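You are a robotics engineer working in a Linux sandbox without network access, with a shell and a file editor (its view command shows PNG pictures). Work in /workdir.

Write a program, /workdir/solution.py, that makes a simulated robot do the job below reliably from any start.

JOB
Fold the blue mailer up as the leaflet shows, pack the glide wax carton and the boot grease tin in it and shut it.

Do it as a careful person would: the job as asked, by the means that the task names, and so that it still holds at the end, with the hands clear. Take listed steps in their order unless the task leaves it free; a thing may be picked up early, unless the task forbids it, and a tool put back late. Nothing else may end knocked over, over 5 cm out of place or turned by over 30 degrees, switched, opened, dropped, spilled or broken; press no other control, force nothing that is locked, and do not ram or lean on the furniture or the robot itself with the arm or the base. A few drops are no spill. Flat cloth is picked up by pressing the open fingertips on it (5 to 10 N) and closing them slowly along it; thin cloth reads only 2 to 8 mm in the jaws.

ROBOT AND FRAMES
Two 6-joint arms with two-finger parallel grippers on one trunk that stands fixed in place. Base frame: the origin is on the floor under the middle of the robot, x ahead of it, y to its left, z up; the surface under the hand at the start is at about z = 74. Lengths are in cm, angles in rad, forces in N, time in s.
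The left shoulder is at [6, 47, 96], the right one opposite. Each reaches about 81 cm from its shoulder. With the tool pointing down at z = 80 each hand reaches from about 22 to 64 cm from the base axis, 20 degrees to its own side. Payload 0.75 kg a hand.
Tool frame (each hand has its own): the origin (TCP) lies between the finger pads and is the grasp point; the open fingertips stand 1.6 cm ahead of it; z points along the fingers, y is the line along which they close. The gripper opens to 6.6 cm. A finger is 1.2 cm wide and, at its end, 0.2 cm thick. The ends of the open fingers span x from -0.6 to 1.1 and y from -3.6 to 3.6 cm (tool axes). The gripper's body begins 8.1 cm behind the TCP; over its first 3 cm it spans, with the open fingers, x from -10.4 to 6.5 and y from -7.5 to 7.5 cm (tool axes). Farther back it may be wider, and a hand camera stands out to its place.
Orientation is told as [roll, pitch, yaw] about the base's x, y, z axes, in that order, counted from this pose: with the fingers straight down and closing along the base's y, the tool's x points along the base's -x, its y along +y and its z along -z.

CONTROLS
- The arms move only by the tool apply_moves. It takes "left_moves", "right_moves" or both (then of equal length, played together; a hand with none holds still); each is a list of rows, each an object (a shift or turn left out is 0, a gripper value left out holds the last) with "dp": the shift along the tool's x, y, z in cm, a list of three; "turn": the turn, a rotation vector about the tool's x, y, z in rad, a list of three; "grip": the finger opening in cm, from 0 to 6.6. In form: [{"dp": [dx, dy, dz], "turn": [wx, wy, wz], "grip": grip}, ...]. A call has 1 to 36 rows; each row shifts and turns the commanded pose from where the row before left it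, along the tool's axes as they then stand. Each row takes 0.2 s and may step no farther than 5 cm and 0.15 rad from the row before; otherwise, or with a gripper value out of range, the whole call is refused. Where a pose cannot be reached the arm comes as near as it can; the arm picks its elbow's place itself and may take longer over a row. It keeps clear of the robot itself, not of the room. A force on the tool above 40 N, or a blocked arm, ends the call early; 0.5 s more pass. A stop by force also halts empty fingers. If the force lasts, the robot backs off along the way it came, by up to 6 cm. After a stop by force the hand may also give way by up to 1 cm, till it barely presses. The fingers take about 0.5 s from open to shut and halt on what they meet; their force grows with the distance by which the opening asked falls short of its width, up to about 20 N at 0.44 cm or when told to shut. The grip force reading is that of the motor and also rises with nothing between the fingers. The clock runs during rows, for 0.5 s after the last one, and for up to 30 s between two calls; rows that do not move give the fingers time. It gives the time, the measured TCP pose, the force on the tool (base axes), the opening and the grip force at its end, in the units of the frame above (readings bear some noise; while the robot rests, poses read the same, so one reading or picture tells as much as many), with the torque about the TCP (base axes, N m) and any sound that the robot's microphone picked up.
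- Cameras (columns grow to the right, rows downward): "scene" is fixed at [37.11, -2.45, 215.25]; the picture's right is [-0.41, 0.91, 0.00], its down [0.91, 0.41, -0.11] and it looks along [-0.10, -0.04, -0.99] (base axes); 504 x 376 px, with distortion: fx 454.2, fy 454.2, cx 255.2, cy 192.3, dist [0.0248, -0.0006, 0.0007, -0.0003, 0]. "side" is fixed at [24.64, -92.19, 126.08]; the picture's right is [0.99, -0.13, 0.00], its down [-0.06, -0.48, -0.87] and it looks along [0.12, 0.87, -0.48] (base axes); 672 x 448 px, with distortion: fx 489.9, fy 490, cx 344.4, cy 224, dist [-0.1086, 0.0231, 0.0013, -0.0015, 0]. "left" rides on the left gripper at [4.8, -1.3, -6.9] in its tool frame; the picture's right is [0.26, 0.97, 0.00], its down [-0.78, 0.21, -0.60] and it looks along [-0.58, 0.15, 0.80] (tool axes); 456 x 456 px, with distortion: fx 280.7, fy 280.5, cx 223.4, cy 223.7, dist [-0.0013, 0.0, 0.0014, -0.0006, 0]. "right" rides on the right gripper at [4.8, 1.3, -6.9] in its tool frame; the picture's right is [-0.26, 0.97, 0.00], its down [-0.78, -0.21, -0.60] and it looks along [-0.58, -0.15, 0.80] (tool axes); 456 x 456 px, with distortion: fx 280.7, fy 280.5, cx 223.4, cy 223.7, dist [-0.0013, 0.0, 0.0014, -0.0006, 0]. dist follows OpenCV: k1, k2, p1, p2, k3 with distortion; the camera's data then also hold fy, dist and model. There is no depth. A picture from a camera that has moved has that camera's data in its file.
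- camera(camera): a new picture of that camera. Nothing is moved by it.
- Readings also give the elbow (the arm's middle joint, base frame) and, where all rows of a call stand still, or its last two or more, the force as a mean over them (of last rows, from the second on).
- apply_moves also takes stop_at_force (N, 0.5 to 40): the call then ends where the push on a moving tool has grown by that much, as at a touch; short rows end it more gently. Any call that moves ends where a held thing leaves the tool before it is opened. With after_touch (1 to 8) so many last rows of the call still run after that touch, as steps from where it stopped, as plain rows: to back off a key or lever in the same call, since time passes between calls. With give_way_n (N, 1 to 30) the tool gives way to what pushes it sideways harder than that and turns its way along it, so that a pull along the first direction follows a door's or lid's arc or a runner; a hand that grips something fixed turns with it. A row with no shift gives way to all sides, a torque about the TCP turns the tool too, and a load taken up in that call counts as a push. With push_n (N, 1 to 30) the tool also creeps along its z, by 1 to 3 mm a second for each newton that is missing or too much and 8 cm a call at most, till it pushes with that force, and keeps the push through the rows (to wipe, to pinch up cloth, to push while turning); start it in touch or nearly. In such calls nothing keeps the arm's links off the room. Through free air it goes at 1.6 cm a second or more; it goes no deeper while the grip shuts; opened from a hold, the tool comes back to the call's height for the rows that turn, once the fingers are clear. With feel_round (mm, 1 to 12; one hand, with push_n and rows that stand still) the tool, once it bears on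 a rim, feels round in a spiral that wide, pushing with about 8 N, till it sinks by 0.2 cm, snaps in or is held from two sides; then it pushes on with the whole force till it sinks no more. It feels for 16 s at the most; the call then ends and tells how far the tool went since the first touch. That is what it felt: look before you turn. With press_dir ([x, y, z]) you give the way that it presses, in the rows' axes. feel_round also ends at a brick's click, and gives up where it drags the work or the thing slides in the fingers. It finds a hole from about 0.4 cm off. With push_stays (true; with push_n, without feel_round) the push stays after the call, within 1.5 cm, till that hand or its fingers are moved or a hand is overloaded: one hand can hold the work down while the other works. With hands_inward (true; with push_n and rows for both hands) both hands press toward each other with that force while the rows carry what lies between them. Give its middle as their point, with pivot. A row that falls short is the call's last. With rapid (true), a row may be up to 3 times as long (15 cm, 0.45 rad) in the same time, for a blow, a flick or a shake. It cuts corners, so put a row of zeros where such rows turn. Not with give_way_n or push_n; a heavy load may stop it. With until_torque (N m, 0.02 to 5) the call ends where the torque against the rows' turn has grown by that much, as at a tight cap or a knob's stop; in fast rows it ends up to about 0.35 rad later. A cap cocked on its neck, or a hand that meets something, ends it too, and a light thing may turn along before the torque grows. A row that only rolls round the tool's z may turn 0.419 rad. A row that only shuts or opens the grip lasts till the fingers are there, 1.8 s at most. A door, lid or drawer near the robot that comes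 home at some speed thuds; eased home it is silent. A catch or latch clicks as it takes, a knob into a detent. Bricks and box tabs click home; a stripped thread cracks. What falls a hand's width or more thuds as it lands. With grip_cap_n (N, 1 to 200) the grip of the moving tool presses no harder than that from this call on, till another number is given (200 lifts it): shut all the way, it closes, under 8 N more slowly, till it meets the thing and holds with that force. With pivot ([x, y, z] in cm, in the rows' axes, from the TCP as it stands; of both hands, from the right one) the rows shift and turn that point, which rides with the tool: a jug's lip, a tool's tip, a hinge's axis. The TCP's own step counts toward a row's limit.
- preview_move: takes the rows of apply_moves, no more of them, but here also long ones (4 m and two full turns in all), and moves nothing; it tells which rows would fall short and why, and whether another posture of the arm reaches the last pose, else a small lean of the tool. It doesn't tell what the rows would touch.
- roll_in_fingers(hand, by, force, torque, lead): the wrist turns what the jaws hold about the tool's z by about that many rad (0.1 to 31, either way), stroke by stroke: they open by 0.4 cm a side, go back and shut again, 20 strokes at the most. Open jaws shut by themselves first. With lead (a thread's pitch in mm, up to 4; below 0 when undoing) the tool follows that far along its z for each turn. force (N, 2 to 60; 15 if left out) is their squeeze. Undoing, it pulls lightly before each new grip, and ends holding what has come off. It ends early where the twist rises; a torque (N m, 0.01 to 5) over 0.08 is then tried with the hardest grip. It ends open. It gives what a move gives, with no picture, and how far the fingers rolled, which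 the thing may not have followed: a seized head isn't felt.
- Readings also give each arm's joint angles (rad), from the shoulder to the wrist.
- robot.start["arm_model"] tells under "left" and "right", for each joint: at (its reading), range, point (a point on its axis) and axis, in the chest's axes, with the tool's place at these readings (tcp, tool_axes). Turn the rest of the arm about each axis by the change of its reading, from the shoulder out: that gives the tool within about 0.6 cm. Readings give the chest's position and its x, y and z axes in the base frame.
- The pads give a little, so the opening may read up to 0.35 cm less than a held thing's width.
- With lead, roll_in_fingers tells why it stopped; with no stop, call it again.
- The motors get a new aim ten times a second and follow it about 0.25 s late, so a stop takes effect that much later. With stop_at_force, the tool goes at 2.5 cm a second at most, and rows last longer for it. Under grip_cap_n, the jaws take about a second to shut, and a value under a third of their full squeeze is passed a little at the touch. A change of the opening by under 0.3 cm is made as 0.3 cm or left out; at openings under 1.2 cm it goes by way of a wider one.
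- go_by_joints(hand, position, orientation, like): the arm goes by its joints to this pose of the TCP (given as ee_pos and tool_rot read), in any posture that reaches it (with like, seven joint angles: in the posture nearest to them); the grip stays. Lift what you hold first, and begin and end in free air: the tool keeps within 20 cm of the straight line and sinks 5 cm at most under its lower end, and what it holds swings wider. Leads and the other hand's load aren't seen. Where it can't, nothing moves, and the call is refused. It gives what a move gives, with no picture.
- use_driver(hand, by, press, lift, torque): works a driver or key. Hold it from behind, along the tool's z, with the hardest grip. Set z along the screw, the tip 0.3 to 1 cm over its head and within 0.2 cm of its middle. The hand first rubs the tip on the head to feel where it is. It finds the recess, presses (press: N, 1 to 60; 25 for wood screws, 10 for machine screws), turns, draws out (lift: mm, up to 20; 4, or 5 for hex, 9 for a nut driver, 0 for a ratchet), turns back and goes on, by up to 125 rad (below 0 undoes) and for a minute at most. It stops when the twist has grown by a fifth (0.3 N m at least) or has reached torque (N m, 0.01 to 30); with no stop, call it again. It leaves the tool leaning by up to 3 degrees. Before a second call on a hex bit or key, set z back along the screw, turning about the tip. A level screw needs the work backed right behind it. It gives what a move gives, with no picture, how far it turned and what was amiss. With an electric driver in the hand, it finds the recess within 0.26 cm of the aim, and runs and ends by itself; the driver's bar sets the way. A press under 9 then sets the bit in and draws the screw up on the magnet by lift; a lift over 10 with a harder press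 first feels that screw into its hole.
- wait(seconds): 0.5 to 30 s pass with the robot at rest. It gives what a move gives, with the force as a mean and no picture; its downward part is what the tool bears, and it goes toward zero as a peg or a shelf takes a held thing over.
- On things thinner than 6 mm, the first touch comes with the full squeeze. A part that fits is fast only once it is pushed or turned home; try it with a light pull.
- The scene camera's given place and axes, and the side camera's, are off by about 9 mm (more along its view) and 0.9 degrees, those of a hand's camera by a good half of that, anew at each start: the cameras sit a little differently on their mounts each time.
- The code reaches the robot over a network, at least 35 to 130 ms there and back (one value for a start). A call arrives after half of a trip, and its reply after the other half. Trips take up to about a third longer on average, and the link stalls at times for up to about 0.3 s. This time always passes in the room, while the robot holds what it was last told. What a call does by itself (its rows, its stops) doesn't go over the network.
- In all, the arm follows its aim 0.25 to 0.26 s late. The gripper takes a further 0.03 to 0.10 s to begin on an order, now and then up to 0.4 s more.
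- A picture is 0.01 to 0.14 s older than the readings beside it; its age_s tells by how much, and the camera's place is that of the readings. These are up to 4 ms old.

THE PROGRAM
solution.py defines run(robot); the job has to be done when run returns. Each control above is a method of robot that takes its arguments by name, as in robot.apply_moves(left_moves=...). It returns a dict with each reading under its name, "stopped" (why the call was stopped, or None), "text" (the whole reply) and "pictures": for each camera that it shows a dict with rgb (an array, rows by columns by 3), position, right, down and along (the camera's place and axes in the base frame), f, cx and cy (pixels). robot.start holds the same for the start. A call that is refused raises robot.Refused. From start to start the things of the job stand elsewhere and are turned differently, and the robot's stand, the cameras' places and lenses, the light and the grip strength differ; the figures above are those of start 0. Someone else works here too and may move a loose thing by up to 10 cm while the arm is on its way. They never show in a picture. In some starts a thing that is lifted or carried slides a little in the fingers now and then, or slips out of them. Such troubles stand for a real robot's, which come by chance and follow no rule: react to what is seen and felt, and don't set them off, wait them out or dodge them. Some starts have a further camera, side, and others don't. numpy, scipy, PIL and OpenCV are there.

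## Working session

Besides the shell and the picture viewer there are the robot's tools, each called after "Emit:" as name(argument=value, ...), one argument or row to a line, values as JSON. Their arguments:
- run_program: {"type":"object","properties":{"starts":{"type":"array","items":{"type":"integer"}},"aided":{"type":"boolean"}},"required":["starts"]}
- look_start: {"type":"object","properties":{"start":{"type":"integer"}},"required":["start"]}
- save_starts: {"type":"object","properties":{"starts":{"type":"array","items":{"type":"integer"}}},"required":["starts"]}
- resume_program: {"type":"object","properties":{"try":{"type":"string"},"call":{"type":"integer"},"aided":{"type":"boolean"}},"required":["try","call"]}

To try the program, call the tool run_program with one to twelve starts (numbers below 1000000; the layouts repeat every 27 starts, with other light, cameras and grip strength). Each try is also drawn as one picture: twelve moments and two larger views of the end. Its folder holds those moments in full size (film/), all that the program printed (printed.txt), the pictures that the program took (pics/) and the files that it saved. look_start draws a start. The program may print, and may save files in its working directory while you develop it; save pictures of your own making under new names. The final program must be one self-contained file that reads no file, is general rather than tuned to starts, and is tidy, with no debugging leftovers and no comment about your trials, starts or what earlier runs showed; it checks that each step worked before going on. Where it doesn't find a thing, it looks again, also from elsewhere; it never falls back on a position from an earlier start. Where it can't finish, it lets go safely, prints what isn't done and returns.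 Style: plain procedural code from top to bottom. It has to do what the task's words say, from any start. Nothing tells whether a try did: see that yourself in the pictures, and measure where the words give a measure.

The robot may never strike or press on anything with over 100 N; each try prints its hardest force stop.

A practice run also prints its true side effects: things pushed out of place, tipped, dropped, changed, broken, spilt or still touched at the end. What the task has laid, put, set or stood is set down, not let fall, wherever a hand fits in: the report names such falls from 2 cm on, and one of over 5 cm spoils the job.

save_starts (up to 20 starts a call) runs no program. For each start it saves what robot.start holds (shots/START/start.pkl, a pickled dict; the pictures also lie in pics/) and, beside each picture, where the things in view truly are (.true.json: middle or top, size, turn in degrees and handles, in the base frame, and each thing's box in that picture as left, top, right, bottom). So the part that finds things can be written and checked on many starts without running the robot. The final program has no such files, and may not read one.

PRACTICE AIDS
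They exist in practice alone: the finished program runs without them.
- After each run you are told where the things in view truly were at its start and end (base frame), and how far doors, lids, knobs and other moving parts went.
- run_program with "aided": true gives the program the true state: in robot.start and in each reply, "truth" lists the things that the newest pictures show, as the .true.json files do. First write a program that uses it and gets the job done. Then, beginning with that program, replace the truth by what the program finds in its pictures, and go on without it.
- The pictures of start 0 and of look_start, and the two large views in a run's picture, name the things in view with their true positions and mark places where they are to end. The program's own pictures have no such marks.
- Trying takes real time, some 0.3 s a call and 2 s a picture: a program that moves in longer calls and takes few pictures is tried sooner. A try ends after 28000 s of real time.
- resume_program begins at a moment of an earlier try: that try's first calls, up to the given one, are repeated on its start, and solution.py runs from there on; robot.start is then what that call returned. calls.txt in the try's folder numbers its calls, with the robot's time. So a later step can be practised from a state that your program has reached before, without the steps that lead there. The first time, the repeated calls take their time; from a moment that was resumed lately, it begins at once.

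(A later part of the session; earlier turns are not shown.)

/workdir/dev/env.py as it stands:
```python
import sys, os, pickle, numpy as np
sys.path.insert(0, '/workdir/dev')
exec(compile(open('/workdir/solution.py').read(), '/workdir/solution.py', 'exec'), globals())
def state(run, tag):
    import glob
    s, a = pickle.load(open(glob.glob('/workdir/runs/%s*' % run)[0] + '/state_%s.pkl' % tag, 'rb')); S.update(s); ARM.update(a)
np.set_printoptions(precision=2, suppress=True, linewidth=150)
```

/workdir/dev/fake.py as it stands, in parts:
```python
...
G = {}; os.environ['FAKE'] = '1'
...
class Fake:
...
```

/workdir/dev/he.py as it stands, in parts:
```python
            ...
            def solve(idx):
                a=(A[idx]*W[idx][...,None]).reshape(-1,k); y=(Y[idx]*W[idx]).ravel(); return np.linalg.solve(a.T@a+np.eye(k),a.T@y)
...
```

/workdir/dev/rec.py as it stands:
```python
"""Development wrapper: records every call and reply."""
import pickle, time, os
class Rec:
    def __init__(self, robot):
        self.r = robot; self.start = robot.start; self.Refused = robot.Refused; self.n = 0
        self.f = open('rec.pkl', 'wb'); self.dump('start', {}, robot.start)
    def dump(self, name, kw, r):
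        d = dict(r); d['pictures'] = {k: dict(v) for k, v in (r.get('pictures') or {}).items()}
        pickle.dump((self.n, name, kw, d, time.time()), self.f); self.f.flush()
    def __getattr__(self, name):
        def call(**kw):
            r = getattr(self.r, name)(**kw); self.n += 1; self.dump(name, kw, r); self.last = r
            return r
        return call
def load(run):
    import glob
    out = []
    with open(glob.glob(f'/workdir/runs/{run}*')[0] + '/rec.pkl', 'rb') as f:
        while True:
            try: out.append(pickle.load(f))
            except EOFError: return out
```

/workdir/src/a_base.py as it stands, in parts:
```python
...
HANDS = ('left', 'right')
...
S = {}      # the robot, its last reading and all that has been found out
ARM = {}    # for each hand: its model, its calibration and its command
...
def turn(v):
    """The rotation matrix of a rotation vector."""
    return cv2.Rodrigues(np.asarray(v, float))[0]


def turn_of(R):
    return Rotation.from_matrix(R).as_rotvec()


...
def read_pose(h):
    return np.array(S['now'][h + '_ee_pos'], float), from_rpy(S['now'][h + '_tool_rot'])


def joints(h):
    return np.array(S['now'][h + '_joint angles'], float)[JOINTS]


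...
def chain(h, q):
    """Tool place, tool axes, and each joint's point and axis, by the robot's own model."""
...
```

Emit:
run_program(
  starts=[0,2,10,24,15,18],
  aided=true,
)

```text
start 0: the program ran to its end; ended at 368 s after 234 calls; force stops 7, the hardest at 52 N; side effects: none; picture: runs/049_start0/film.png
truly, at the start (base frame, cm): blue mailer middle [32.4, -14.9, 74.1], turned -85.0 degrees; glide wax carton middle [29.8, 22.1, 74.9], turned -142.0 degrees; blue mailer inside top [32.8, -14.8, 74.3], turned -85.0 degrees; boot grease tin middle [33.0, -44.3, 74.9], turned -34.0 degrees; blue mailer right inner wall middle [34.1, -34.2, 74.1], turned to 0.0 degrees (shut 90.0, open 0.0); blue mailer left wall top middle [31.1, 1.1, 74.1], turned to 0.0 degrees (shut 90.0, open 0.0); blue mailer left inner wall middle [30.8, 4.5, 74.1], turned to 0.0 degrees (shut 90.0, open 0.0); blue mailer right wall top middle [33.8, -30.8, 74.1], turned to 0.0 degrees (shut 90.0, open 0.0); blue mailer left outer wall middle [31.4, -2.4, 74.1], turned to -0.0 degrees (shut 90.0, open 0.0); blue mailer left back ear middle [40.1, -2.7, 74.1], turned to 0.0 degrees (shut 90.0, open 0.0); blue mailer right outer wall middle [33.5, -27.3, 74.1], turned to -0.0 degrees (shut 90.0, open 0.0); blue mailer right back ear middle [42.1, -25.6, 74.1], turned to 0.0 degrees (shut 90.0, open 0.0); blue mailer left front ear middle [22.8, -4.2, 74.1], turned to -0.0 degrees (shut 90.0, open 0.0); blue mailer left lid wing middle [48.9, -2.9, 74.1], turned to 0.0 degrees (shut 90.0, open 0.0); blue mailer right front ear middle [24.8, -27.1, 74.1], turned to -0.0 degrees (shut 90.0, open 0.0); blue mailer back wall middle [41.2, -14.1, 74.1],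 turned to -0.0 degrees (shut 90.0, open 0.0)
truly, at the end (base frame, cm): blue mailer middle [32.7, -14.1, 74.2], turned -83.0 degrees; glide wax carton middle [43.6, 29.0, 74.9], turned -23.0 degrees; blue mailer inside top [33.1, -14.1, 74.3], turned -83.0 degrees; boot grease tin middle [44.1, -44.5, 74.9], turned -34.0 degrees; blue mailer right front ear middle [25.4, -26.6, 74.2], turned to 0.0 degrees (shut 90.0, open 0.0); blue mailer right wall top middle [34.5, -30.0, 74.2], turned to -0.1 degrees (shut 90.0, open 0.0); blue mailer right outer wall middle [34.1, -26.5, 74.2], turned to 0.0 degrees (shut 90.0, open 0.0); blue mailer right inner wall middle [34.9, -33.4, 74.2], turned to 0.1 degrees (shut 90.0, open 0.0); blue mailer right back ear middle [42.6, -24.5, 74.2], turned to 0.0 degrees (shut 90.0, open 0.0); blue mailer front wall middle [23.9, -15.2, 74.2], turned to 0.0 degrees (shut 90.0, open 0.0); blue mailer back wall middle [41.4, -13.1, 74.2], turned to -0.0 degrees (shut 90.0, open 0.0); blue mailer right lid wing middle [51.3, -22.5, 74.2], turned to 0.0 degrees (shut 90.0, open 0.0); blue mailer left front ear middle [22.7, -3.7, 74.2], turned to 0.0 degrees (shut 90.0, open 0.0); blue mailer lid middle [50.0, -12.1, 74.2], turned to 0.0 degrees (shut 90.0, open 0.0); blue mailer left outer wall middle [31.2, -1.7, 74.2], turned to 0.0 degrees (shut 90.0, open 0.0); blue mailer left inner wall middle [30.4, 5.2, 74.2], turned to 0.0 degrees (shut 90.0, open 0.0)
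truly, parts that move: blue mailer right inner wall turns from 90 (shut) to 0 (open) degrees: 0 at the start, 0 to 0.3 on the way, 0.1 at the end; blue mailer left wall top turns from 90 (shut) to 0 (open) degrees: 0 at the start, -0.1 to 0 on the way, -0 at the end; blue mailer left inner wall turns from 90 (shut) to 0 (open) degrees: 0 at the start, 0 to 0.1 on the way, 0 at the end; blue mailer right wall top turns from 90 (shut) to 0 (open) degrees: 0 at the start, -0.3 to 0 on the way, -0.1 at the end; blue mailer left outer wall turns from 90 (shut) to 0 (open) degrees: -0 at the start, -0 to -0 on the way, 0 at the end; blue mailer left back ear turns from 90 (shut) to 0 (open) degrees: 0 at the start, 0 to 0 on the way, 0 at the end; blue mailer right outer wall turns from 90 (shut) to 0 (open) degrees: -0 at the start, -0 to -0 on the way, 0 at the end; blue mailer right back ear turns from 90 (shut) to 0 (open) degrees: 0 at the start, 0 to 0 on the way, 0 at the end
TROUBLE the blank does not slide into place

start 2: the program ran to its end; ended at 453 s after 288 calls; force stops 3, the hardest at 65 N; side effects: coach mailer is still touched; picture: runs/049_start2/film.png
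truly, at the start (base frame, cm): blue mailer middle [34.1, 10.9, 74.1], turned -52.0 degrees; glide wax carton middle [34.7, 43.2, 74.9], turned 89.0 degrees; blue mailer inside top [34.4, 11.2, 74.3], turned -52.0 degrees; boot grease tin middle [52.0, -23.3, 74.9], turned -71.0 degrees; blue mailer left lid wing middle [41.3, 30.0, 74.1], turned to 0.0 degrees (shut 90.0, open 0.0); blue mailer right front ear middle [34.5, -3.5, 74.1], turned to -0.0 degrees (shut 90.0, open 0.0); blue mailer left back ear middle [33.8, 25.3, 74.1], turned to 0.0 degrees (shut 90.0, open 0.0); blue mailer lid middle [47.8, 21.8, 74.1], turned to -0.0 degrees (shut 90.0, open 0.0); blue mailer tuck flap middle [54.3, 26.9, 74.1], turned to -0.0 degrees (shut 90.0, open 0.0); blue mailer right wall top middle [44.0, -1.6, 74.1], turned to 0.0 degrees (shut 90.0, open 0.0); blue mailer right outer wall middle [41.9, 1.1, 74.1], turned to -0.0 degrees (shut 90.0, open 0.0); blue mailer right inner wall middle [46.2, -4.3, 74.1], turned to 0.0 degrees (shut 90.0, open 0.0); blue mailer back wall middle [41.0, 16.4, 74.1], turned to -0.0 degrees (shut 90.0, open 0.0); blue mailer front wall middle [27.2, 5.5, 74.1], turned to 0.0 degrees (shut 90.0, open 0.0); blue mailer left outer wall middle [26.3, 20.7, 74.1], turned to -0.0 degrees (shut 90.0, open 0.0); blue mailer left wall top middle [24.2, 23.5, 74.1], turned to 0.0 degrees (shut 90.0, open 0.0)
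truly, at the end (base frame, cm): blue mailer middle [31.7, -1.6, 74.1], turned -74.0 degrees; glide wax carton middle [44.6, 43.0, 74.9], turned 157.0 degrees; blue mailer inside top [32.0, -1.5, 74.3], turned -74.0 degrees; boot grease tin middle [50.5, -28.5, 74.9], turned -71.0 degrees; blue mailer left outer wall middle [28.2, 10.4, 74.2], turned to 0.0 degrees (shut 90.0, open 0.0); blue mailer front wall middle [23.2, -4.1, 74.2], turned to 0.0 degrees (shut 90.0, open 0.0); blue mailer back wall middle [40.1, 0.8, 74.1], turned to -0.0 degrees (shut 90.0, open 0.0); blue mailer left front ear middle [20.1, 7.0, 74.2], turned to 0.0 degrees (shut 90.0, open 0.0); blue mailer left back ear middle [36.8, 11.8, 74.2], turned to 0.0 degrees (shut 90.0, open 0.0); blue mailer left wall top middle [27.2, 13.7, 74.2], turned to -0.0 degrees (shut 90.0, open 0.0); blue mailer left inner wall middle [26.2, 17.0, 74.2], turned to 0.0 degrees (shut 90.0, open 0.0); blue mailer right back ear middle [42.6, -8.1, 76.6], turned to 84.0 degrees (shut 90.0, open 0.0); blue mailer right outer wall middle [35.1, -13.6, 74.2], turned to 0.0 degrees (shut 90.0, open 0.0); blue mailer lid middle [48.4, 3.2, 74.2], turned to 0.0 degrees (shut 90.0, open 0.0); blue mailer right front ear middle [26.5, -15.1, 74.2], turned to 0.0 degrees (shut 90.0, open 0.0); blue mailer left lid wing middle [45.5, 13.4, 74.2], turned to 0.0 degrees (shut 90.0, open 0.0)
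truly, parts that move: blue mailer left lid wing turns from 90 (shut) to 0 (open) degrees: 0 at the start, 0 to 0 on the way, 0 at the end; blue mailer right front ear turns from 90 (shut) to 0 (open) degrees: -0 at the start, -0 to -0 on the way, 0 at the end; blue mailer left back ear turns from 90 (shut) to 0 (open) degrees: 0 at the start, 0 to 0 on the way, 0 at the end; blue mailer lid turns from 90 (shut) to 0 (open) degrees: -0 at the start, -0 to -0 on the way, 0 at the end; blue mailer tuck flap turns from 90 (shut) to 0 (open) degrees: -0 at the start, -0 to -0 on the way, -0 at the end; blue mailer right wall top turns from 90 (shut) to 0 (open) degrees: 0 at the start, 0 to 0 on the way, -0 at the end; blue mailer right outer wall turns from 90 (shut) to 0 (open) degrees: -0 at the start, -0 to -0 on the way, 0 at the end; blue mailer right inner wall turns from 90 (shut) to 0 (open) degrees: 0 at the start, 0 to 0.1 on the way, 0 at the end
TROUBLE the right hand cannot reach [46.1 -8.7 87. ]

start 10: the program ran to its end; ended at 716 s after 414 calls; force stops 1, the hardest at 52 N; side effects: coach mailer left back ear is still touched; picture: runs/049_start10/film.png
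truly, at the start (base frame, cm): blue mailer middle [34.5, -5.7, 74.1], turned -129.0 degrees; glide wax carton middle [37.7, 24.1, 74.9], turned -14.0 degrees; blue mailer inside top [34.8, -6.0, 74.3], turned -129.0 degrees; boot grease tin middle [42.3, -40.3, 74.9], turned 41.0 degrees; blue mailer right back ear middle [33.9, -20.1, 74.1], turned to 0.0 degrees (shut 90.0, open 0.0); blue mailer right lid wing middle [41.4, -24.9, 74.1], turned to 0.0 degrees (shut 90.0, open 0.0); blue mailer front wall middle [27.6, -0.2, 74.1], turned to 0.0 degrees (shut 90.0, open 0.0); blue mailer right wall top middle [24.4, -18.2, 74.1], turned to 0.0 degrees (shut 90.0, open 0.0); blue mailer left front ear middle [35.0, 8.6, 74.1], turned to -0.0 degrees (shut 90.0, open 0.0); blue mailer right inner wall middle [22.2, -20.8, 74.1], turned to 0.0 degrees (shut 90.0, open 0.0); blue mailer right outer wall middle [26.6, -15.4, 74.1], turned to -0.0 degrees (shut 90.0, open 0.0); blue mailer left outer wall middle [42.3, 4.0, 74.1], turned to -0.0 degrees (shut 90.0, open 0.0); blue mailer back wall middle [41.3, -11.3, 74.1], turned to -0.0 degrees (shut 90.0, open 0.0); blue mailer right front ear middle [20.5, -9.2, 74.1], turned to -0.0 degrees (shut 90.0, open 0.0); blue mailer lid middle [48.0, -16.8, 74.1], turned to -0.0 degrees (shut 90.0, open 0.0); blue mailer left wall top middle [44.5, 6.7, 74.1], turned to 0.0 degrees (shut 90.0, open 0.0)
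truly, at the end (base frame, cm): blue mailer middle [36.8, -0.3, 74.2], turned -86.0 degrees; glide wax carton middle [44.2, 28.9, 74.9], turned 157.0 degrees; blue mailer inside top [37.2, -0.3, 74.3], turned -86.0 degrees; boot grease tin middle [44.7, -39.9, 74.9], turned 40.0 degrees; blue mailer left back ear middle [39.4, 8.9, 77.2], turned to 88.1 degrees (shut 90.0, open 0.0); blue mailer left outer wall middle [36.0, 12.1, 74.2], turned to 0.8 degrees (shut 90.0, open 0.0); blue mailer left wall top middle [35.8, 15.6, 74.3], turned to 1.2 degrees (shut 90.0, open 0.0); blue mailer left front ear middle [29.9, 10.7, 77.1], turned to -1.2 degrees (shut 90.0, open 0.0); blue mailer left inner wall middle [35.6, 19.0, 74.4], turned to 0.9 degrees (shut 90.0, open 0.0); blue mailer back wall middle [42.5, 0.0, 77.3], turned to 88.8 degrees (shut 90.0, open 0.0); blue mailer left lid wing middle [42.0, 10.5, 86.0], turned to 1.3 degrees (shut 90.0, open 0.0); blue mailer front wall middle [30.7, -0.7, 77.2], turned to 81.4 degrees (shut 90.0, open 0.0); blue mailer lid middle [42.7, 0.0, 85.9], turned to -0.3 degrees (shut 90.0, open 0.0); blue mailer right inner wall middle [37.9, -16.6, 81.5], turned to 0.3 degrees (shut 90.0, open 0.0); blue mailer right front ear middle [33.8, -9.4, 77.5], turned to 93.6 degrees (shut 90.0, open 0.0); blue mailer right back ear middle [40.6, -9.3, 77.2], turned to 85.0 degrees (shut 90.0, open 0.0)
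truly, parts that move: blue mailer right back ear turns from 90 (shut) to 0 (open) degrees: 0 at the start, 0 to 144.4 on the way, 85 at the end; blue mailer right lid wing turns from 90 (shut) to 0 (open) degrees: 0 at the start, 0 to 0 on the way, 0 at the end; blue mailer front wall turns from 90 (shut) to 0 (open) degrees: 0 at the start, 0 to 142.4 on the way, 81.4 at the end; blue mailer right wall top turns from 90 (shut) to 0 (open) degrees: 0 at the start, -2.8 to 3.5 on the way, 0.5 at the end; blue mailer left front ear turns from 90 (shut) to 0 (open) degrees: -0 at the start, -12.4 to 0.7 on the way, -1.2 at the end; blue mailer right inner wall turns from 90 (shut) to 0 (open) degrees: 0 at the start, -3.8 to 3 on the way, 0.3 at the end; blue mailer right outer wall turns from 90 (shut) to 0 (open) degrees: -0 at the start, -0.3 to 88.2 on the way, 54.8 at the end; blue mailer left outer wall turns from 90 (shut) to 0 (open) degrees: -0 at the start, -0.1 to 2.6 on the way, 0.8 at the end
TROUBLE the right hand cannot reach [ 36.6 -29.3  87. ]

start 24: the program ran to its end; ended at 1116 s after 627 calls; force stops 0; side effects: none; picture: runs/049_start24/film.png
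truly, at the start (base frame, cm): blue mailer middle [23.2, 1.2, 74.1], turned -92.0 degrees; glide wax carton middle [41.8, 29.1, 74.9], turned 110.0 degrees; blue mailer inside top [23.6, 1.2, 74.3], turned -92.0 degrees; boot grease tin middle [46.5, -15.4, 74.9], turned 71.0 degrees; blue mailer left back ear middle [32.4, 12.3, 74.1], turned to 0.0 degrees (shut 90.0, open 0.0); blue mailer left wall top middle [23.9, 17.2, 74.1], turned to 0.0 degrees (shut 90.0, open 0.0); blue mailer left outer wall middle [23.7, 13.7, 74.1], turned to -0.0 degrees (shut 90.0, open 0.0); blue mailer left inner wall middle [24.0, 20.6, 74.1], turned to 0.0 degrees (shut 90.0, open 0.0); blue mailer left lid wing middle [41.1, 11.0, 74.1], turned to 0.0 degrees (shut 90.0, open 0.0); blue mailer right back ear middle [31.4, -10.6, 74.1], turned to 0.0 degrees (shut 90.0, open 0.0); blue mailer right outer wall middle [22.7, -11.3, 74.1], turned to -0.0 degrees (shut 90.0, open 0.0); blue mailer right wall top middle [22.5, -14.8, 74.1], turned to 0.0 degrees (shut 90.0, open 0.0); blue mailer back wall middle [32.0, 0.8, 74.1], turned to -0.0 degrees (shut 90.0, open 0.0); blue mailer left front ear middle [15.0, 13.1, 74.1], turned to -0.0 degrees (shut 90.0, open 0.0); blue mailer right inner wall middle [22.4, -18.2, 74.1], turned to 0.0 degrees (shut 90.0, open 0.0); blue mailer right lid wing middle [40.2, -10.0, 74.1], turned to 0.0 degrees (shut 90.0, open 0.0)
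truly, at the end (base frame, cm): blue mailer middle [37.9, 0.3, 74.1], turned -90.0 degrees; glide wax carton middle [38.6, 3.6, 75.2], turned -179.0 degrees; blue mailer inside top [38.3, 0.3, 74.3], turned -90.0 degrees; boot grease tin middle [38.5, -2.6, 75.2], turned -138.0 degrees; blue mailer left lid wing middle [41.3, 8.0, 86.0], turned to 103.4 degrees (shut 90.0, open 0.0); blue mailer tuck flap middle [41.2, 0.3, 93.0], turned to 55.6 degrees (shut 90.0, open 0.0); blue mailer left wall top middle [37.9, 9.3, 80.5], turned to 81.9 degrees (shut 90.0, open 0.0); blue mailer lid middle [43.6, 0.3, 85.9], turned to 0.1 degrees (shut 90.0, open 0.0); blue mailer left outer wall middle [37.9, 9.7, 77.3], turned to 89.6 degrees (shut 90.0, open 0.0); blue mailer left inner wall middle [37.9, 9.0, 77.4], turned to 97.4 degrees (shut 90.0, open 0.0); blue mailer left front ear middle [34.8, 9.3, 77.2], turned to 89.5 degrees (shut 90.0, open 0.0); blue mailer back wall middle [43.6, 0.3, 77.3], turned to 89.9 degrees (shut 90.0, open 0.0); blue mailer right lid wing middle [41.3, -7.3, 86.0], turned to 103.5 degrees (shut 90.0, open 0.0); blue mailer right wall top middle [37.9, -8.7, 80.5], turned to 82.2 degrees (shut 90.0, open 0.0); blue mailer front wall middle [32.2, 0.3, 77.3], turned to 89.5 degrees (shut 90.0, open 0.0); blue mailer right outer wall middle [37.9, -9.0, 77.3], turned to 89.6 degrees (shut 90.0, open 0.0)
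truly, parts that move: blue mailer left back ear turns from 90 (shut) to 0 (open) degrees: 0 at the start, 0 to 150.2 on the way, 89.5 at the end; blue mailer left wall top turns from 90 (shut) to 0 (open) degrees: 0 at the start, -4.2 to 98.4 on the way, 81.9 at the end; blue mailer left outer wall turns from 90 (shut) to 0 (open) degrees: -0 at the start, -0 to 90.4 on the way, 89.6 at the end; blue mailer left inner wall turns from 90 (shut) to 0 (open) degrees: 0 at the start, -5.3 to 108.3 on the way, 97.4 at the end; blue mailer left lid wing turns from 90 (shut) to 0 (open) degrees: 0 at the start, 0 to 172 on the way, 103.4 at the end; blue mailer right back ear turns from 90 (shut) to 0 (open) degrees: 0 at the start, 0 to 145.9 on the way, 89.5 at the end; blue mailer right outer wall turns from 90 (shut) to 0 (open) degrees: -0 at the start, -0.1 to 90.4 on the way, 89.6 at the end; blue mailer right wall top turns from 90 (shut) to 0 (open) degrees: 0 at the start, -0.1 to 91.1 on the way, 82.2 at the end
TROUBLE the left hand cannot reach [45.5  2.5 95.7]

start 15: the program ran to its end; ended at 338 s after 221 calls; force stops 5, the hardest at 56 N; side effects: none; picture: runs/049_start15/film.png
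truly, at the start (base frame, cm): blue mailer middle [23.9, -11.8, 74.1], turned -87.0 degrees; glide wax carton middle [37.9, 14.7, 74.9], turned 82.0 degrees; blue mailer inside top [24.3, -11.8, 74.3], turned -87.0 degrees; boot grease tin middle [36.0, -32.2, 74.9], turned 59.0 degrees; blue mailer left back ear middle [32.0, 0.1, 74.1], turned to 0.0 degrees (shut 90.0, open 0.0); blue mailer right lid wing middle [41.9, -21.5, 74.1], turned to 0.0 degrees (shut 90.0, open 0.0); blue mailer left lid wing middle [40.9, -0.5, 74.1], turned to 0.0 degrees (shut 90.0, open 0.0); blue mailer right back ear middle [33.1, -22.9, 74.1], turned to 0.0 degrees (shut 90.0, open 0.0); blue mailer right inner wall middle [24.8, -31.2, 74.1], turned to 0.0 degrees (shut 90.0, open 0.0); blue mailer left wall top middle [23.1, 4.1, 74.1], turned to 0.0 degrees (shut 90.0, open 0.0); blue mailer left outer wall middle [23.3, 0.6, 74.1], turned to -0.0 degrees (shut 90.0, open 0.0); blue mailer left inner wall middle [23.0, 7.5, 74.1], turned to 0.0 degrees (shut 90.0, open 0.0); blue mailer right wall top middle [24.7, -27.8, 74.1], turned to 0.0 degrees (shut 90.0, open 0.0); blue mailer right outer wall middle [24.5, -24.3, 74.1], turned to -0.0 degrees (shut 90.0, open 0.0); blue mailer back wall middle [32.7, -11.4, 74.1], turned to -0.0 degrees (shut 90.0, open 0.0); blue mailer lid middle [41.3, -11.0, 74.1], turned to -0.0 degrees (shut 90.0, open 0.0)
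truly, at the end (base frame, cm): blue mailer middle [24.7, -11.1, 74.2], turned -85.0 degrees; glide wax carton middle [44.2, 28.5, 74.9], turned 158.0 degrees; blue mailer inside top [25.1, -11.1, 74.3], turned -85.0 degrees; boot grease tin middle [44.3, -32.2, 74.9], turned 59.0 degrees; blue mailer right inner wall middle [26.3, -30.5, 74.2], turned to 0.1 degrees (shut 90.0, open 0.0); blue mailer right wall top middle [26.0, -27.1, 74.2], turned to -0.1 degrees (shut 90.0, open 0.0); blue mailer right outer wall middle [25.7, -23.6, 74.2], turned to 0.0 degrees (shut 90.0, open 0.0); blue mailer right back ear middle [34.3, -21.9, 74.2], turned to 0.0 degrees (shut 90.0, open 0.0); blue mailer right front ear middle [17.0, -23.3, 74.2], turned to 0.0 degrees (shut 90.0, open 0.0); blue mailer right lid wing middle [43.0, -20.2, 74.2], turned to 0.0 degrees (shut 90.0, open 0.0); blue mailer back wall middle [33.5, -10.4, 74.2], turned to -0.0 degrees (shut 90.0, open 0.0); blue mailer front wall middle [16.0, -11.8, 74.2], turned to 0.0 degrees (shut 90.0, open 0.0); blue mailer lid middle [42.1, -9.7, 74.2], turned to 0.0 degrees (shut 90.0, open 0.0); blue mailer left inner wall middle [23.1, 8.2, 74.2], turned to 0.0 degrees (shut 90.0, open 0.0); blue mailer left wall top middle [23.4, 4.8, 74.2], turned to -0.0 degrees (shut 90.0, open 0.0); blue mailer tuck flap middle [50.3, -9.0, 74.2], turned to -0.0 degrees (shut 90.0, open 0.0)
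truly, parts that move: blue mailer left back ear turns from 90 (shut) to 0 (open) degrees: 0 at the start, 0 to 0 on the way, 0 at the end; blue mailer right lid wing turns from 90 (shut) to 0 (open) degrees: 0 at the start, 0 to 0 on the way, 0 at the end; blue mailer left lid wing turns from 90 (shut) to 0 (open) degrees: 0 at the start, 0 to 0 on the way, 0 at the end; blue mailer right back ear turns from 90 (shut) to 0 (open) degrees: 0 at the start, 0 to 0 on the way, 0 at the end; blue mailer right inner wall turns from 90 (shut) to 0 (open) degrees: 0 at the start, 0 to 0.2 on the way, 0.1 at the end; blue mailer left wall top turns from 90 (shut) to 0 (open) degrees: 0 at the start, -0.1 to 0 on the way, -0 at the end; blue mailer left outer wall turns from 90 (shut) to 0 (open) degrees: -0 at the start, -0 to -0 on the way, 0 at the end; blue mailer left inner wall turns from 90 (shut) to 0 (open) degrees: 0 at the start, 0 to 0.1 on the way, 0 at the end
TROUBLE the blank does not slide into place

start 18: the program ran to its end; ended at 689 s after 401 calls; force stops 1, the hardest at 40 N; side effects: coach mailer left back ear is still touched; coach mailer right inner is still touched; picture: runs/049_start18/film.png
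truly, at the start (base frame, cm): blue mailer middle [30.6, 2.2, 74.1], turned -129.0 degrees; glide wax carton middle [27.4, 43.1, 74.9], turned 94.0 degrees; blue mailer inside top [30.9, 2.0, 74.3], turned -129.0 degrees; boot grease tin middle [49.5, -26.9, 74.9], turned 142.0 degrees; blue mailer right lid wing middle [37.6, -17.0, 74.1], turned to 0.0 degrees (shut 90.0, open 0.0); blue mailer lid middle [44.2, -8.7, 74.1], turned to -0.0 degrees (shut 90.0, open 0.0); blue mailer right back ear middle [30.1, -12.2, 74.1], turned to 0.0 degrees (shut 90.0, open 0.0); blue mailer tuck flap middle [50.6, -13.9, 74.1], turned to -0.0 degrees (shut 90.0, open 0.0); blue mailer back wall middle [37.5, -3.3, 74.1], turned to -0.0 degrees (shut 90.0, open 0.0); blue mailer left front ear middle [31.0, 16.6, 74.1], turned to -0.0 degrees (shut 90.0, open 0.0); blue mailer left inner wall middle [42.8, 17.3, 74.1], turned to 0.0 degrees (shut 90.0, open 0.0); blue mailer left wall top middle [40.6, 14.7, 74.1], turned to 0.0 degrees (shut 90.0, open 0.0); blue mailer left outer wall middle [38.4, 11.9, 74.1], turned to -0.0 degrees (shut 90.0, open 0.0); blue mailer right outer wall middle [22.8, -7.5, 74.1], turned to -0.0 degrees (shut 90.0, open 0.0); blue mailer left lid wing middle [50.8, -0.6, 74.1], turned to 0.0 degrees (shut 90.0, open 0.0); blue mailer right wall top middle [20.6, -10.3, 74.1], turned to 0.0 degrees (shut 90.0, open 0.0)
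truly, at the end (base frame, cm): blue mailer middle [36.4, 0.4, 74.1], turned -86.0 degrees; glide wax carton middle [44.2, 42.8, 74.9], turned 157.0 degrees; blue mailer inside top [36.8, 0.4, 74.3], turned -86.0 degrees; boot grease tin middle [49.4, -29.1, 74.9], turned 141.0 degrees; blue mailer right inner wall middle [36.8, -5.4, 79.4], turned to 37.9 degrees (shut 90.0, open 0.0); blue mailer right wall top middle [37.1, -8.6, 80.5], turned to 75.4 degrees (shut 90.0, open 0.0); blue mailer right outer wall middle [37.1, -8.9, 77.3], turned to 90.3 degrees (shut 90.0, open 0.0); blue mailer left back ear middle [38.8, 9.6, 77.2], turned to 88.5 degrees (shut 90.0, open 0.0); blue mailer right front ear middle [33.5, -8.9, 77.5], turned to 89.9 degrees (shut 90.0, open 0.0); blue mailer left outer wall middle [35.4, 12.8, 74.2], turned to 0.8 degrees (shut 90.0, open 0.0); blue mailer right back ear middle [40.2, -8.4, 77.2], turned to 89.8 degrees (shut 90.0, open 0.0); blue mailer left front ear middle [29.4, 11.3, 77.1], turned to -1.9 degrees (shut 90.0, open 0.0); blue mailer left wall top middle [35.1, 16.3, 74.3], turned to 1.2 degrees (shut 90.0, open 0.0); blue mailer front wall middle [30.3, -0.1, 77.2], turned to 82.6 degrees (shut 90.0, open 0.0); blue mailer right lid wing middle [43.0, -9.7, 86.0], turned to -0.3 degrees (shut 90.0, open 0.0); blue mailer back wall middle [42.0, 0.8, 77.3], turned to 89.5 degrees (shut 90.0, open 0.0)
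truly, parts that move: blue mailer right lid wing turns from 90 (shut) to 0 (open) degrees: 0 at the start, -0.3 to 0 on the way, -0.3 at the end; blue mailer lid turns from 90 (shut) to 0 (open) degrees: -0 at the start, -0.7 to 3.5 on the way, -0.7 at the end; blue mailer right back ear turns from 90 (shut) to 0 (open) degrees: 0 at the start, 0 to 149.4 on the way, 89.8 at the end; blue mailer tuck flap turns from 90 (shut) to 0 (open) degrees: -0 at the start, -0 to 0.1 on the way, 0.1 at the end; blue mailer back wall turns from 90 (shut) to 0 (open) degrees: -0 at the start, -0 to 91 on the way, 89.5 at the end; blue mailer left front ear turns from 90 (shut) to 0 (open) degrees: -0 at the start, -15 to 0.4 on the way, -1.9 at the end; blue mailer left inner wall turns from 90 (shut) to 0 (open) degrees: 0 at the start, 0 to 0.3 on the way, 0.3 at the end; blue mailer left wall top turns from 90 (shut) to 0 (open) degrees: 0 at the start, -0.2 to 2.6 on the way, 1.2 at the end
TROUBLE the right hand cannot reach [35.1 -7.6 78.1]
```

```bash
cd /workdir; for s in 0 2 15; do echo "--- $s"; grep -v near runs/049_start$s/log.txt | grep -E "drag|lag|STOP|TROUBLE|obs|ease|up " | cut -c1-190 | head -14; done; for s in 10 18; do echo "--- $s"; grep -v near runs/049_start$s/log.txt | grep -E "drag|lag|STOP|TROUBLE" | cut -c1-190| head -7;  tail -7 runs/049_start$s/log.txt | cut -c1-200; done
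```

```text
--- 0
124 obs r M[32.4,-14.9],5 
138   STOP stopped in row 3 (right hand): the force on the tool passed its limit at 48 N (the readings are from after the stop); the commanded pose is now the measured one []
139   STOP stopped in row 4 (right hand): the force on the tool passed its limit at 49 N (the readings are from after the stop); the commanded pose is now the measured one []
139 dragged [-4.11,-32.89,0.48] e [-0,0,-0] F [-1,-0,1] 0.0 M[32.4,-14.7],5  stopped in row 4 (right hand): the force on the tool passed its limit at 49 N (the readings are from after the st
140 lag [-5.03,-30.46,1.03] e [0.6,0.2,0.5] F [6,2,-7] 0.0 M[32.5,-14.7],6  
141 lag [-5.31,-28.38,0.82] e [0.5,0.2,0.3] F [-4,-4,4] 0.0 M[32.5,-14.7],6  
150 obs r M[32.5,-14.7],6 
166   STOP stopped in row 2 (right hand): the force on the tool passed its limit at 51 N (the readings are from after the stop); the commanded pose is now the measured one []
167   STOP stopped in row 4 (right hand): the force on the tool passed its limit at 49 N (the readings are from after the stop); the commanded pose is now the measured one []
167 dragged [-3.66,-32.65,0.46] e [0,-0,-0] F [-0,1,1] 0.0 M[32.5,-14.4],6  stopped in row 4 (right hand): the force on the tool passed its limit at 49 N (the readings are from after the sto
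168 lag [-4.81,-30.34,0.94] e [0.5,0.1,0.5] F [8,3,-6] 0.0 M[32.5,-14.4],6  
169 lag [-5.06,-28.22,0.8] e [0.6,0.1,0.3] F [-5,-4,4] 0.0 M[32.5,-14.4],6  
178 obs r M[32.5,-14.4],6 
194   STOP stopped in row 3 (right hand): the force on the tool passed its limit at 52 N (the readings are from after the stop); the commanded pose is now the measured one []
--- 2
119 obs r M[34.1,10.9],38 
133   STOP stopped in row 2 (left hand): the force on the tool passed its limit at 65 N (the readings are from after the stop); the commanded pose is now the measured one []
135   STOP stopped in row 5 (left hand): the force on the tool passed its limit at 45 N (the readings are from after the stop); the commanded pose is now the measured one []
135 dragged [11.45,-9.33,0.75] e [0,0,0] F [-8,-8,3] 0.0 M[33.8,9.4],35  stopped in row 5 (left hand): the force on the tool passed its limit at 45 N (the readings are from after the stop); 
136 lag [9.42,-10.44,1.18] e [0.2,0.6,0.4] F [9,9,-6] 0.0 M[33.8,9.4],35  
137 lag [7.24,-12.08,1.29] e [0.3,0.6,0.5] F [8,7,-6] 0.0 M[33.8,9.4],35  
146 obs r M[33.8,9.4],35 
163   STOP stopped in row 8 (left hand): the force on the tool passed its limit at 42 N (the readings are from after the stop); the commanded pose is now the measured one []
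163 dragged [7.92,-11.99,0.76] e [0,-0,0] F [-7,-7,3] 0.0 M[33.4,7],31  stopped in row 8 (left hand): the force on the tool passed its limit at 42 N (the readings are from after the stop); t
164 lag [5.99,-13.1,1.26] e [0.3,0.6,0.5] F [8,8,-6] 0.0 M[33.4,7],31  
165 lag [3.74,-14.78,1.26] e [0.3,0.5,0.5] F [8,6,-5] 0.0 M[33.4,7],31  
174 obs r M[33.4,7],31 
190 dragged [-3.12,-20.24,0.11] e [1.7,1.3,1.3] F [9,6,4] 0.0 M[34.3,-0.7],23  
191 lag [-3.73,-20.53,0.11] e [1.8,1.2,1.3] F [10,7,5] 0.0 M[34.5,-1.2],23  
--- 15
23   STOP None ["m can: row 13 (row 13: the arm would meet the robot's body; short by 0.6 cm and 0.122 rad)"]
46   STOP None ["rm can: row 26 (row 26: the arm would meet the robot's body; short by 0.4 cm and 0.07 rad)"]
110 obs r M[23.9,-11.8],3 
125   STOP stopped in row 2 (right hand): the force on the tool passed its limit at 51 N (the readings are from after the stop); the commanded pose is now the measured one []
126   STOP stopped in row 4 (right hand): the force on the tool passed its limit at 43 N (the readings are from after the stop); the commanded pose is now the measured one []
126 dragged [-8.22,-28.01,0.43] e [-0,-0,0] F [-0,-2,6] 0.0 M[24.1,-11.6],3  stopped in row 4 (right hand): the force on the tool passed its limit at 43 N (the readings are from after the st
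127 lag [-5.21,-26.15,0.83] e [0.6,0.4,0.4] F [-5,-3,2] 0.0 M[24.1,-11.6],4  
128 lag [-2.94,-24.46,0.89] e [0.6,0.4,0.5] F [-6,-4,3] 0.0 M[24.1,-11.6],4  
137 obs r M[24.1,-11.6],4 
152   STOP stopped in row 3 (right hand): the force on the tool passed its limit at 51 N (the readings are from after the stop); the commanded pose is now the measured one []
152 dragged [-7.44,-27.84,0.43] e [0,0,0] F [-5,-3,17] 0.02 M[24.3,-11.4],4  stopped in row 3 (right hand): the force on the tool passed its limit at 51 N (the readings are from after the st
153 lag [-4.75,-26.43,0.76] e [0.4,-0.2,0.3] F [-6,-3,3] 0.0 M[24.4,-11.4],4  
154 lag [-2.41,-24.78,0.87] e [0.4,-0.1,0.4] F [-6,-3,3] 0.0 M[24.4,-11.4],4  
163 obs r M[24.4,-11.4],4 
--- 10
145 dragged [3.75,-20.67,0.25] e [0.3,0.2,0.7] F [-12,-10,19] 0.0 M[31.8,-2.2],-1  
146 lag [4.13,-20.49,0.26] e [0.3,0.2,0.7] F [-10,-9,19] 0.0 M[31.6,-2.1],1  
147   STOP None ["e arm can: row 1 (row 1: the arm would meet the robot's body; short by 0.5 cm and 0.0 rad)"]
147 lag [4.14,-20.48,0.29] e [-0,-0,0] F [2,0,14] 0.0 M[31.6,-2.1],1  
170   STOP stopped in row 4 (left hand): the force on the tool passed its limit at 52 N (the readings are from after the stop); the commanded pose is now the measured one []
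172 dragged [-4.34,-19.46,0.3] e [0.1,1.6,1] F [-11,-3,16] 0.0 M[30.7,-2.1],4  
173 lag [-3.81,-20.69,0.26] e [0.2,1.4,1] F [0,7,5] 0.0 M[30.3,-2.7],7  
394 obs r M[36.6,-0.2],2 B=88 F=82 lbe=90 lfe=-1 llw=1 rbe=82 rfe=94
395 rolled [2.14,9.03,1.87] e [0.3,-0.3,0.6] F [6,-10,-1] 0.18 M[36.8,-0.3],2,t6 B=88 F=82 lbe=90 lfe=-1 llw=1 low=2 lwt=2 rbe=82 rfe=94 
398 under [-2.83,-19.59,1.42] e [0.6,0.3,0.6] F [-4,-4,5] 5.48 M[36.8,-0.2],2,t6 B=87 F=81 lbe=90 lfe=-1 llw=1 low=2 lwt=2 rbe=82? rfe=94 
401 pinched [-3.09,-17.98,6.5] e [0.4,0.2,0.6] F [1,1,4] 0.18 M[36.8,-0.3],3,t2 B=88 F=81 lbe=89 lfe=-1 llw=1 low=2 lwt=1 rbe=82? rfe=94 row=32 rwt=1 
402 up [-3.16,-9.58,11.27] e [0.3,0.1,0.5] F [-6,-10,-0] 0.18 M[36.7,-0.2],3,t3 B=90 F=81? lbe=90 lfe=-1 llw=1 low=2 lwt=1 rbe=82? rfe=94 riw=-1 row=88 
412 obs r M[36.8,-0.3],4 B=89 F=81 lbe=88 lfe=-1 llw=1 lwt=1 rbe=85 rfe=94 row=88?
412 TROUBLE the right hand cannot reach [ 36.6 -29.3  87. ]
--- 18
23   STOP None ["rm can: row 23 (row 23: the arm would meet the robot's body; short by 0.4 cm and 0.07 rad)"]
46   STOP None ["rm can: row 15 (row 15: the arm would meet the robot's body; short by 0.8 cm and 0.14 rad)"]
133 dragged [3.17,-12.36,0.32] e [-0.4,1.1,1] F [-10,-5,15] 0.0 M[29.4,-0.3],-5  
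134 lag [4.14,-12.85,0.32] e [-0.3,1.2,1] F [-8,-2,12] 0.0 M[29.7,-0.9],-1  
135   STOP None ["e arm can: row 2 (row 2: the arm would meet the robot's body; short by 0.4 cm and 0.0 rad)"]
135 lag [4.21,-13.22,0.29] e [-0,-0,-0] F [5,9,4] 0.0 M[29.6,-1.3],-1  
160 dragged [-0.56,-20.39,0.25] e [-0,0.5,0.8] F [-14,-4,19] 0.0 M[29.7,-1.8],6  
380 pinched [-3.06,-18.05,6.48] e [0.4,0.2,0.6] F [3,1,3] 0.18 M[36.3,0.4],5,t2 B=90 F=81 lbe=89 lfe=-2 llw=1 low=2 lwt=1 rbe=85? rfe=90 riw=1 row=31 rwt=2 
381 up [-3.33,-9.51,11.25] e [0.1,0.2,0.5] F [-6,-10,-1] 0.18 M[36.2,0.5],4,t2 B=91 F=81? lbe=90 lfe=-2 llw=1 low=1 lwt=1 rbe=85? rfe=90 riw=-1 row=88 
391 obs r M[36.4,0.3],5 B=89 F=81 lbe=88 lfe=-2 llw=1 lwt=1 rbe=85 rfe=90 row=88?
397 upright [-0.16,-10.58,10.96] e [0.3,0,0.1] F [-6,-5,2] 6.6 M[36.4,0.3],5 B=89 F=81? lbe=88 lfe=-2 llw=1? lwt=1 rbe=89 rfe=90 riw=3 row=82 rwt=3 
398 face [-0.21,-3.98,7.49] e [0.6,-0.1,0.3] F [-5,-8,6] 6.6 M[36.4,0.4],4 B=89 F=82 lbe=88 lfe=-2 llw=1? lwt=1 rbe=90 rfe=90 riw=18 row=90 rwt=66 
399 face [-0.51,-4.05,4.95] e [0.3,0.1,0.4] F [2,2,5] 6.6 M[36.4,0.4],4 B=90 F=82 lbe=88 lfe=-2 llw=1? lwt=1 rbe=90 rfe=90 riw=38 row=90 rwt=75 
399 TROUBLE the right hand cannot reach [35.1 -7.6 78.1]
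```

```bash
cd /workdir && cat > /tmp/k.py <<'E'
import sys,pickle; sys.path.insert(0,'dev')
from rec import load
exec(open('dev/env.py').read())
for run in ('049_start24','049_start10','049_start18'):
    R=load(run); s,a=pickle.load(open('runs/%s/state_get_ready.pkl'%run,'rb')); S.update(s); ARM.update(a)
    X=[];Y=[];Y2=[]
    for h in HANDS:
        prev=None
        for n,name,kw,d,t in R[1:]:
            if name!='apply_moves': continue
            S['now']=d; rows=kw.get(h+'_moves',[])
            q=joints(h); at,B_,pts,ax=chain(h,q); pr,Rr=read_pose(h)
            J=np.vstack([np.cross(ax,at-pts).T,ax.T]); Jm=J.copy(); Jm[:3]/=100
            tau=Jm.T@np.r_[d[h+'_ft_force'],d[h+'_moment']]; tau2=Jm[:3].T@d[h+'_ft_force']
            if prev and rows and not d['stopped'] and 'reach' not in d['text']:
                p,A=prev[0],prev[1]
                for row in rows: p=p+A@np.array(row['dp']); A=A@turn(row.get('turn',[0,0,0]))
                if np.linalg.norm(p-prev[0])<3 and np.linalg.norm(turn_of(A@prev[1].T))<0.1:
                    X.append(np.linalg.solve(J,np.r_[p-pr,turn_of(A@Rr.T)])); Y.append(tau-prev[2]); Y2.append(tau2-prev[3])
            prev=pr,Rr,tau,tau2
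    X=np.array(X);Y=np.array(Y);Y2=np.array(Y2)
    print(run,len(X))
    for j in range(6):
        print('  j',j,*['k %.0f r %.2f'%(-(Z[:,j]@X[:,j])/(X[:,j]@X[:,j]),np.corrcoef(Z[:,j],X[:,j])[0,1]) for Z in (Y,Y2)],'sd dq %.4f'%X[:,j].std())
E
python3 /tmp/k.py
```

```text
049_start24 230
  j 0 k 53 r -0.35 k 54 r -0.35 sd dq 0.0042
  j 1 k 93 r -0.58 k 92 r -0.55 sd dq 0.0128
  j 2 k 262 r -0.80 k 266 r -0.78 sd dq 0.0087
  j 3 k 9 r -0.15 k 5 r -0.09 sd dq 0.0061
  j 4 k 20 r -0.06 k 8 r -0.02 sd dq 0.0049
  j 5 k 2 r -0.23 k 0 r -0.08 sd dq 0.0069
049_start10 142
  j 0 k 46 r -0.45 k 46 r -0.44 sd dq 0.0048
  j 1 k 113 r -0.68 k 112 r -0.64 sd dq 0.0116
  j 2 k 240 r -0.78 k 244 r -0.76 sd dq 0.0082
  j 3 k 14 r -0.32 k 11 r -0.26 sd dq 0.0062
  j 4 k 54 r -0.20 k 35 r -0.12 sd dq 0.0051
  j 5 k 1 r -0.10 k 0 r -0.12 sd dq 0.0072
049_start18 130
  j 0 k 55 r -0.63 k 55 r -0.62 sd dq 0.0070
  j 1 k 109 r -0.58 k 113 r -0.56 sd dq 0.0119
  j 2 k 264 r -0.88 k 271 r -0.86 sd dq 0.0098
  j 3 k -5 r 0.10 k -6 r 0.14 sd dq 0.0067
  j 4 k -33 r 0.11 k -59 r 0.18 sd dq 0.0052
  j 5 k 3 r -0.34 k 0 r -0.02 sd dq 0.0081
```

```bash
cd /workdir && cat > dev/reach.py <<'E'
"""joint margins of steps as a function of the mailer's place"""
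import sys,os,pickle,copy; sys.path.insert(0,'/workdir/dev')
import fake; G=fake.G; import numpy as np
os.makedirs('/tmp/reach',exist_ok=True); os.chdir('/tmp/reach')
r=pickle.load(open('/workdir/shots/13/start.pkl','rb')); r['truth']=[]
G['log']=G['sh']=G['mm']=lambda *a:None; G['save']=lambda *a:None
worst=[9,0]
def play(paths,rest=0,**o):
    for h,p in paths.items():
        Q=np.array([q for q,g in p]); rg=G['ARM'][h]['range']; m=np.minimum(Q-rg[:,0],rg[:,1]-Q).min(0)
        if m.min()<worst[0]: worst[:]=m.min(),int(m.argmin())
    return G['_play'](paths,rest,**o)
G['play']=play
base=dict(front=82,back=88,**{'right front ear':90,'right back ear':85,'left back ear':88})
done=dict(front=89.5,back=90,flap=56,**{h+' '+k:v for h in('left','right') for k,v in(('front ear',90),('back ear',90),('outer',90),('top',80),('inner',99))})
g=lambda n:G[n]
cases={
 'fold_fe_r':(dict(front=82,back=24),lambda:g('fold_front_ear')('right',0)),
 'fix_front':(dict(front=82,back=24),lambda:g('fix_front_wall')('right')),
 'bend_lbe':(dict(front=82,back=24),lambda:g('bend_back_ear')('left',150,2)),
 'stand_back':(dict(front=82,back=24),lambda:g('stand_back_wall')('left')),
 'roll_r':(dict(base,**{'right outer':50}),lambda:(g('roll_side')('right'),g('shut_side')('right'),g('press_tabs_home')('right'))),
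 'fold_fe_l':(base,lambda:g('fold_front_ear')('left',180)),
 'hold_lid':(done,lambda:g('hold_lid')('right')),
 'flap':(dict(done,flap=0),lambda:g('bend_flap')('left')),
 'wing':(done,lambda:(g('squeeze_wing')('left'),g('ease_off_wing')('left'))),
 'shut':(done,lambda:g('shut_lid')('left')),
}
for name in sys.argv[1:] or cases:
    ang,f=cases[name]; print(name)
    for x in (31,33,35,37,39):
        row=[]
        for yaw in (-10,-5,0,5,10):
            rb=G['Rec'](fake.Fake(r)); G['set_up'](rb); S=G['S']
            S['place']=np.array([x,float(os.environ.get('Y',0)),np.radians(yaw)]); S['angles']={n:0.0 for n in [*G['PANELS'],'rock','lift']}; S['angles'].update(ang)
            try:
                for h in G['HANDS']: G['stand_by'](h,90)
                worst[:]=9,0; f(); row.append('%.2f/%d'%tuple(worst))
            except G['Trouble']: row.append('  -   ')
        print('  ',x,*row)
E
time python3 dev/reach.py 2>&1 | paste - - - - - - | sed 's/\t */ |/g'
```

```text
fold_fe_r |31 0.76/1 0.75/1 0.74/1 0.73/1 0.72/1 |33 0.74/1 0.73/1 0.72/1 0.71/1 0.69/1 |35 0.71/1 0.70/1 0.69/1 0.68/1 0.66/1 |37 0.68/1 0.67/1 0.66/1 0.65/1 0.63/1 |39 0.65/1 0.64/1 0.63/1 0.61/1 0.59/1
fix_front |31   -    0.21/5 0.44/5 0.67/5 0.74/1 |33 0.07/5 0.30/5 0.52/5 0.73/1 0.72/1 |35 0.16/5 0.38/5 0.60/5 0.70/1 0.70/1 |37 0.25/5 0.46/5 0.66/5 0.68/1 0.67/1 |39 0.32/5 0.52/5 0.66/1 0.65/1 0.65/1
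bend_lbe |31 0.47/1 0.52/1 0.56/1 0.60/1 0.63/1 |33 0.43/1 0.49/1 0.53/1 0.57/1 0.61/1 |35 0.40/1 0.45/1 0.50/1 0.54/1 0.58/1 |37 0.35/1 0.41/1 0.47/1 0.51/1 0.55/1 |39 0.31/1 0.37/1 0.43/1 0.48/1 0.52/1
stand_back |31 0.32/1 0.37/1 0.41/1 0.45/1 0.49/1 |33 0.25/1 0.31/1 0.36/1 0.41/1 0.45/1 |35 0.14/1 0.24/1 0.30/1 0.35/1 0.40/1 |37   -    0.12/1 0.23/1 0.30/1 0.35/1 |39   -      -    0.10/1 0.22/1 0.28/1
roll_r |31 0.56/1 0.34/5 0.06/5   -      -    |33 0.53/1 0.30/5 0.06/5   -      -    |35 0.51/1 0.27/5 0.06/5   -      -    |37 0.48/1 0.26/5 0.07/5   -      -    |39 0.45/1 0.25/5 0.08/5   -      -   
fold_fe_l |31   -    0.08/5 0.23/5 0.41/5 0.63/5 |33   -    0.07/5 0.21/5 0.37/5 0.58/5 |35   -    0.06/5 0.19/5 0.35/5 0.53/5 |37   -    0.06/5 0.18/5 0.33/5 0.50/5 |39   -    0.06/5 0.18/5 0.31/5 0.48/5
hold_lid |31 0.20/5 0.29/5 0.38/5 0.46/5 0.53/1 |33 0.25/5 0.34/5 0.43/5 0.51/5 0.50/1 |35 0.30/5 0.39/5 0.48/5 0.51/1 0.46/1 |37 0.34/5 0.43/5 0.52/1 0.47/1 0.42/1 |39 0.39/5 0.48/5 0.49/1 0.44/1 0.38/1
flap |31 0.56/1 0.59/1 0.61/1 0.52/3 0.36/3 |33 0.54/1 0.57/1 0.60/1 0.57/3 0.42/3 |35 0.51/1 0.55/1 0.57/1 0.60/1 0.47/3 |37 0.48/1 0.52/1 0.55/1 0.58/1 0.52/3 |39 0.45/1 0.49/1 0.52/1 0.55/1 0.56/3
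wing |31 0.52/5 0.45/5 0.36/5 0.28/5 0.20/5 |33 0.51/1 0.49/5 0.41/5 0.33/5 0.24/5 |35 0.47/1 0.53/1 0.46/5 0.38/5 0.29/5 |37 0.42/1 0.49/1 0.51/5 0.43/5 0.34/5 |39 0.37/1 0.45/1 0.50/1 0.48/5 0.39/5
shut |31 0.24/1 0.37/1 0.47/1 0.55/1 0.59/1 |33 0.06/1 0.26/1 0.39/1 0.48/1 0.56/1 |35   -    0.08/1 0.27/1 0.40/1 0.49/1 |37   -      -      -    0.29/1 0.41/1 |39   -      -      -      -    0.30/1
real	0m45.296s
user	0m42.475s
sys	0m2.613s
```

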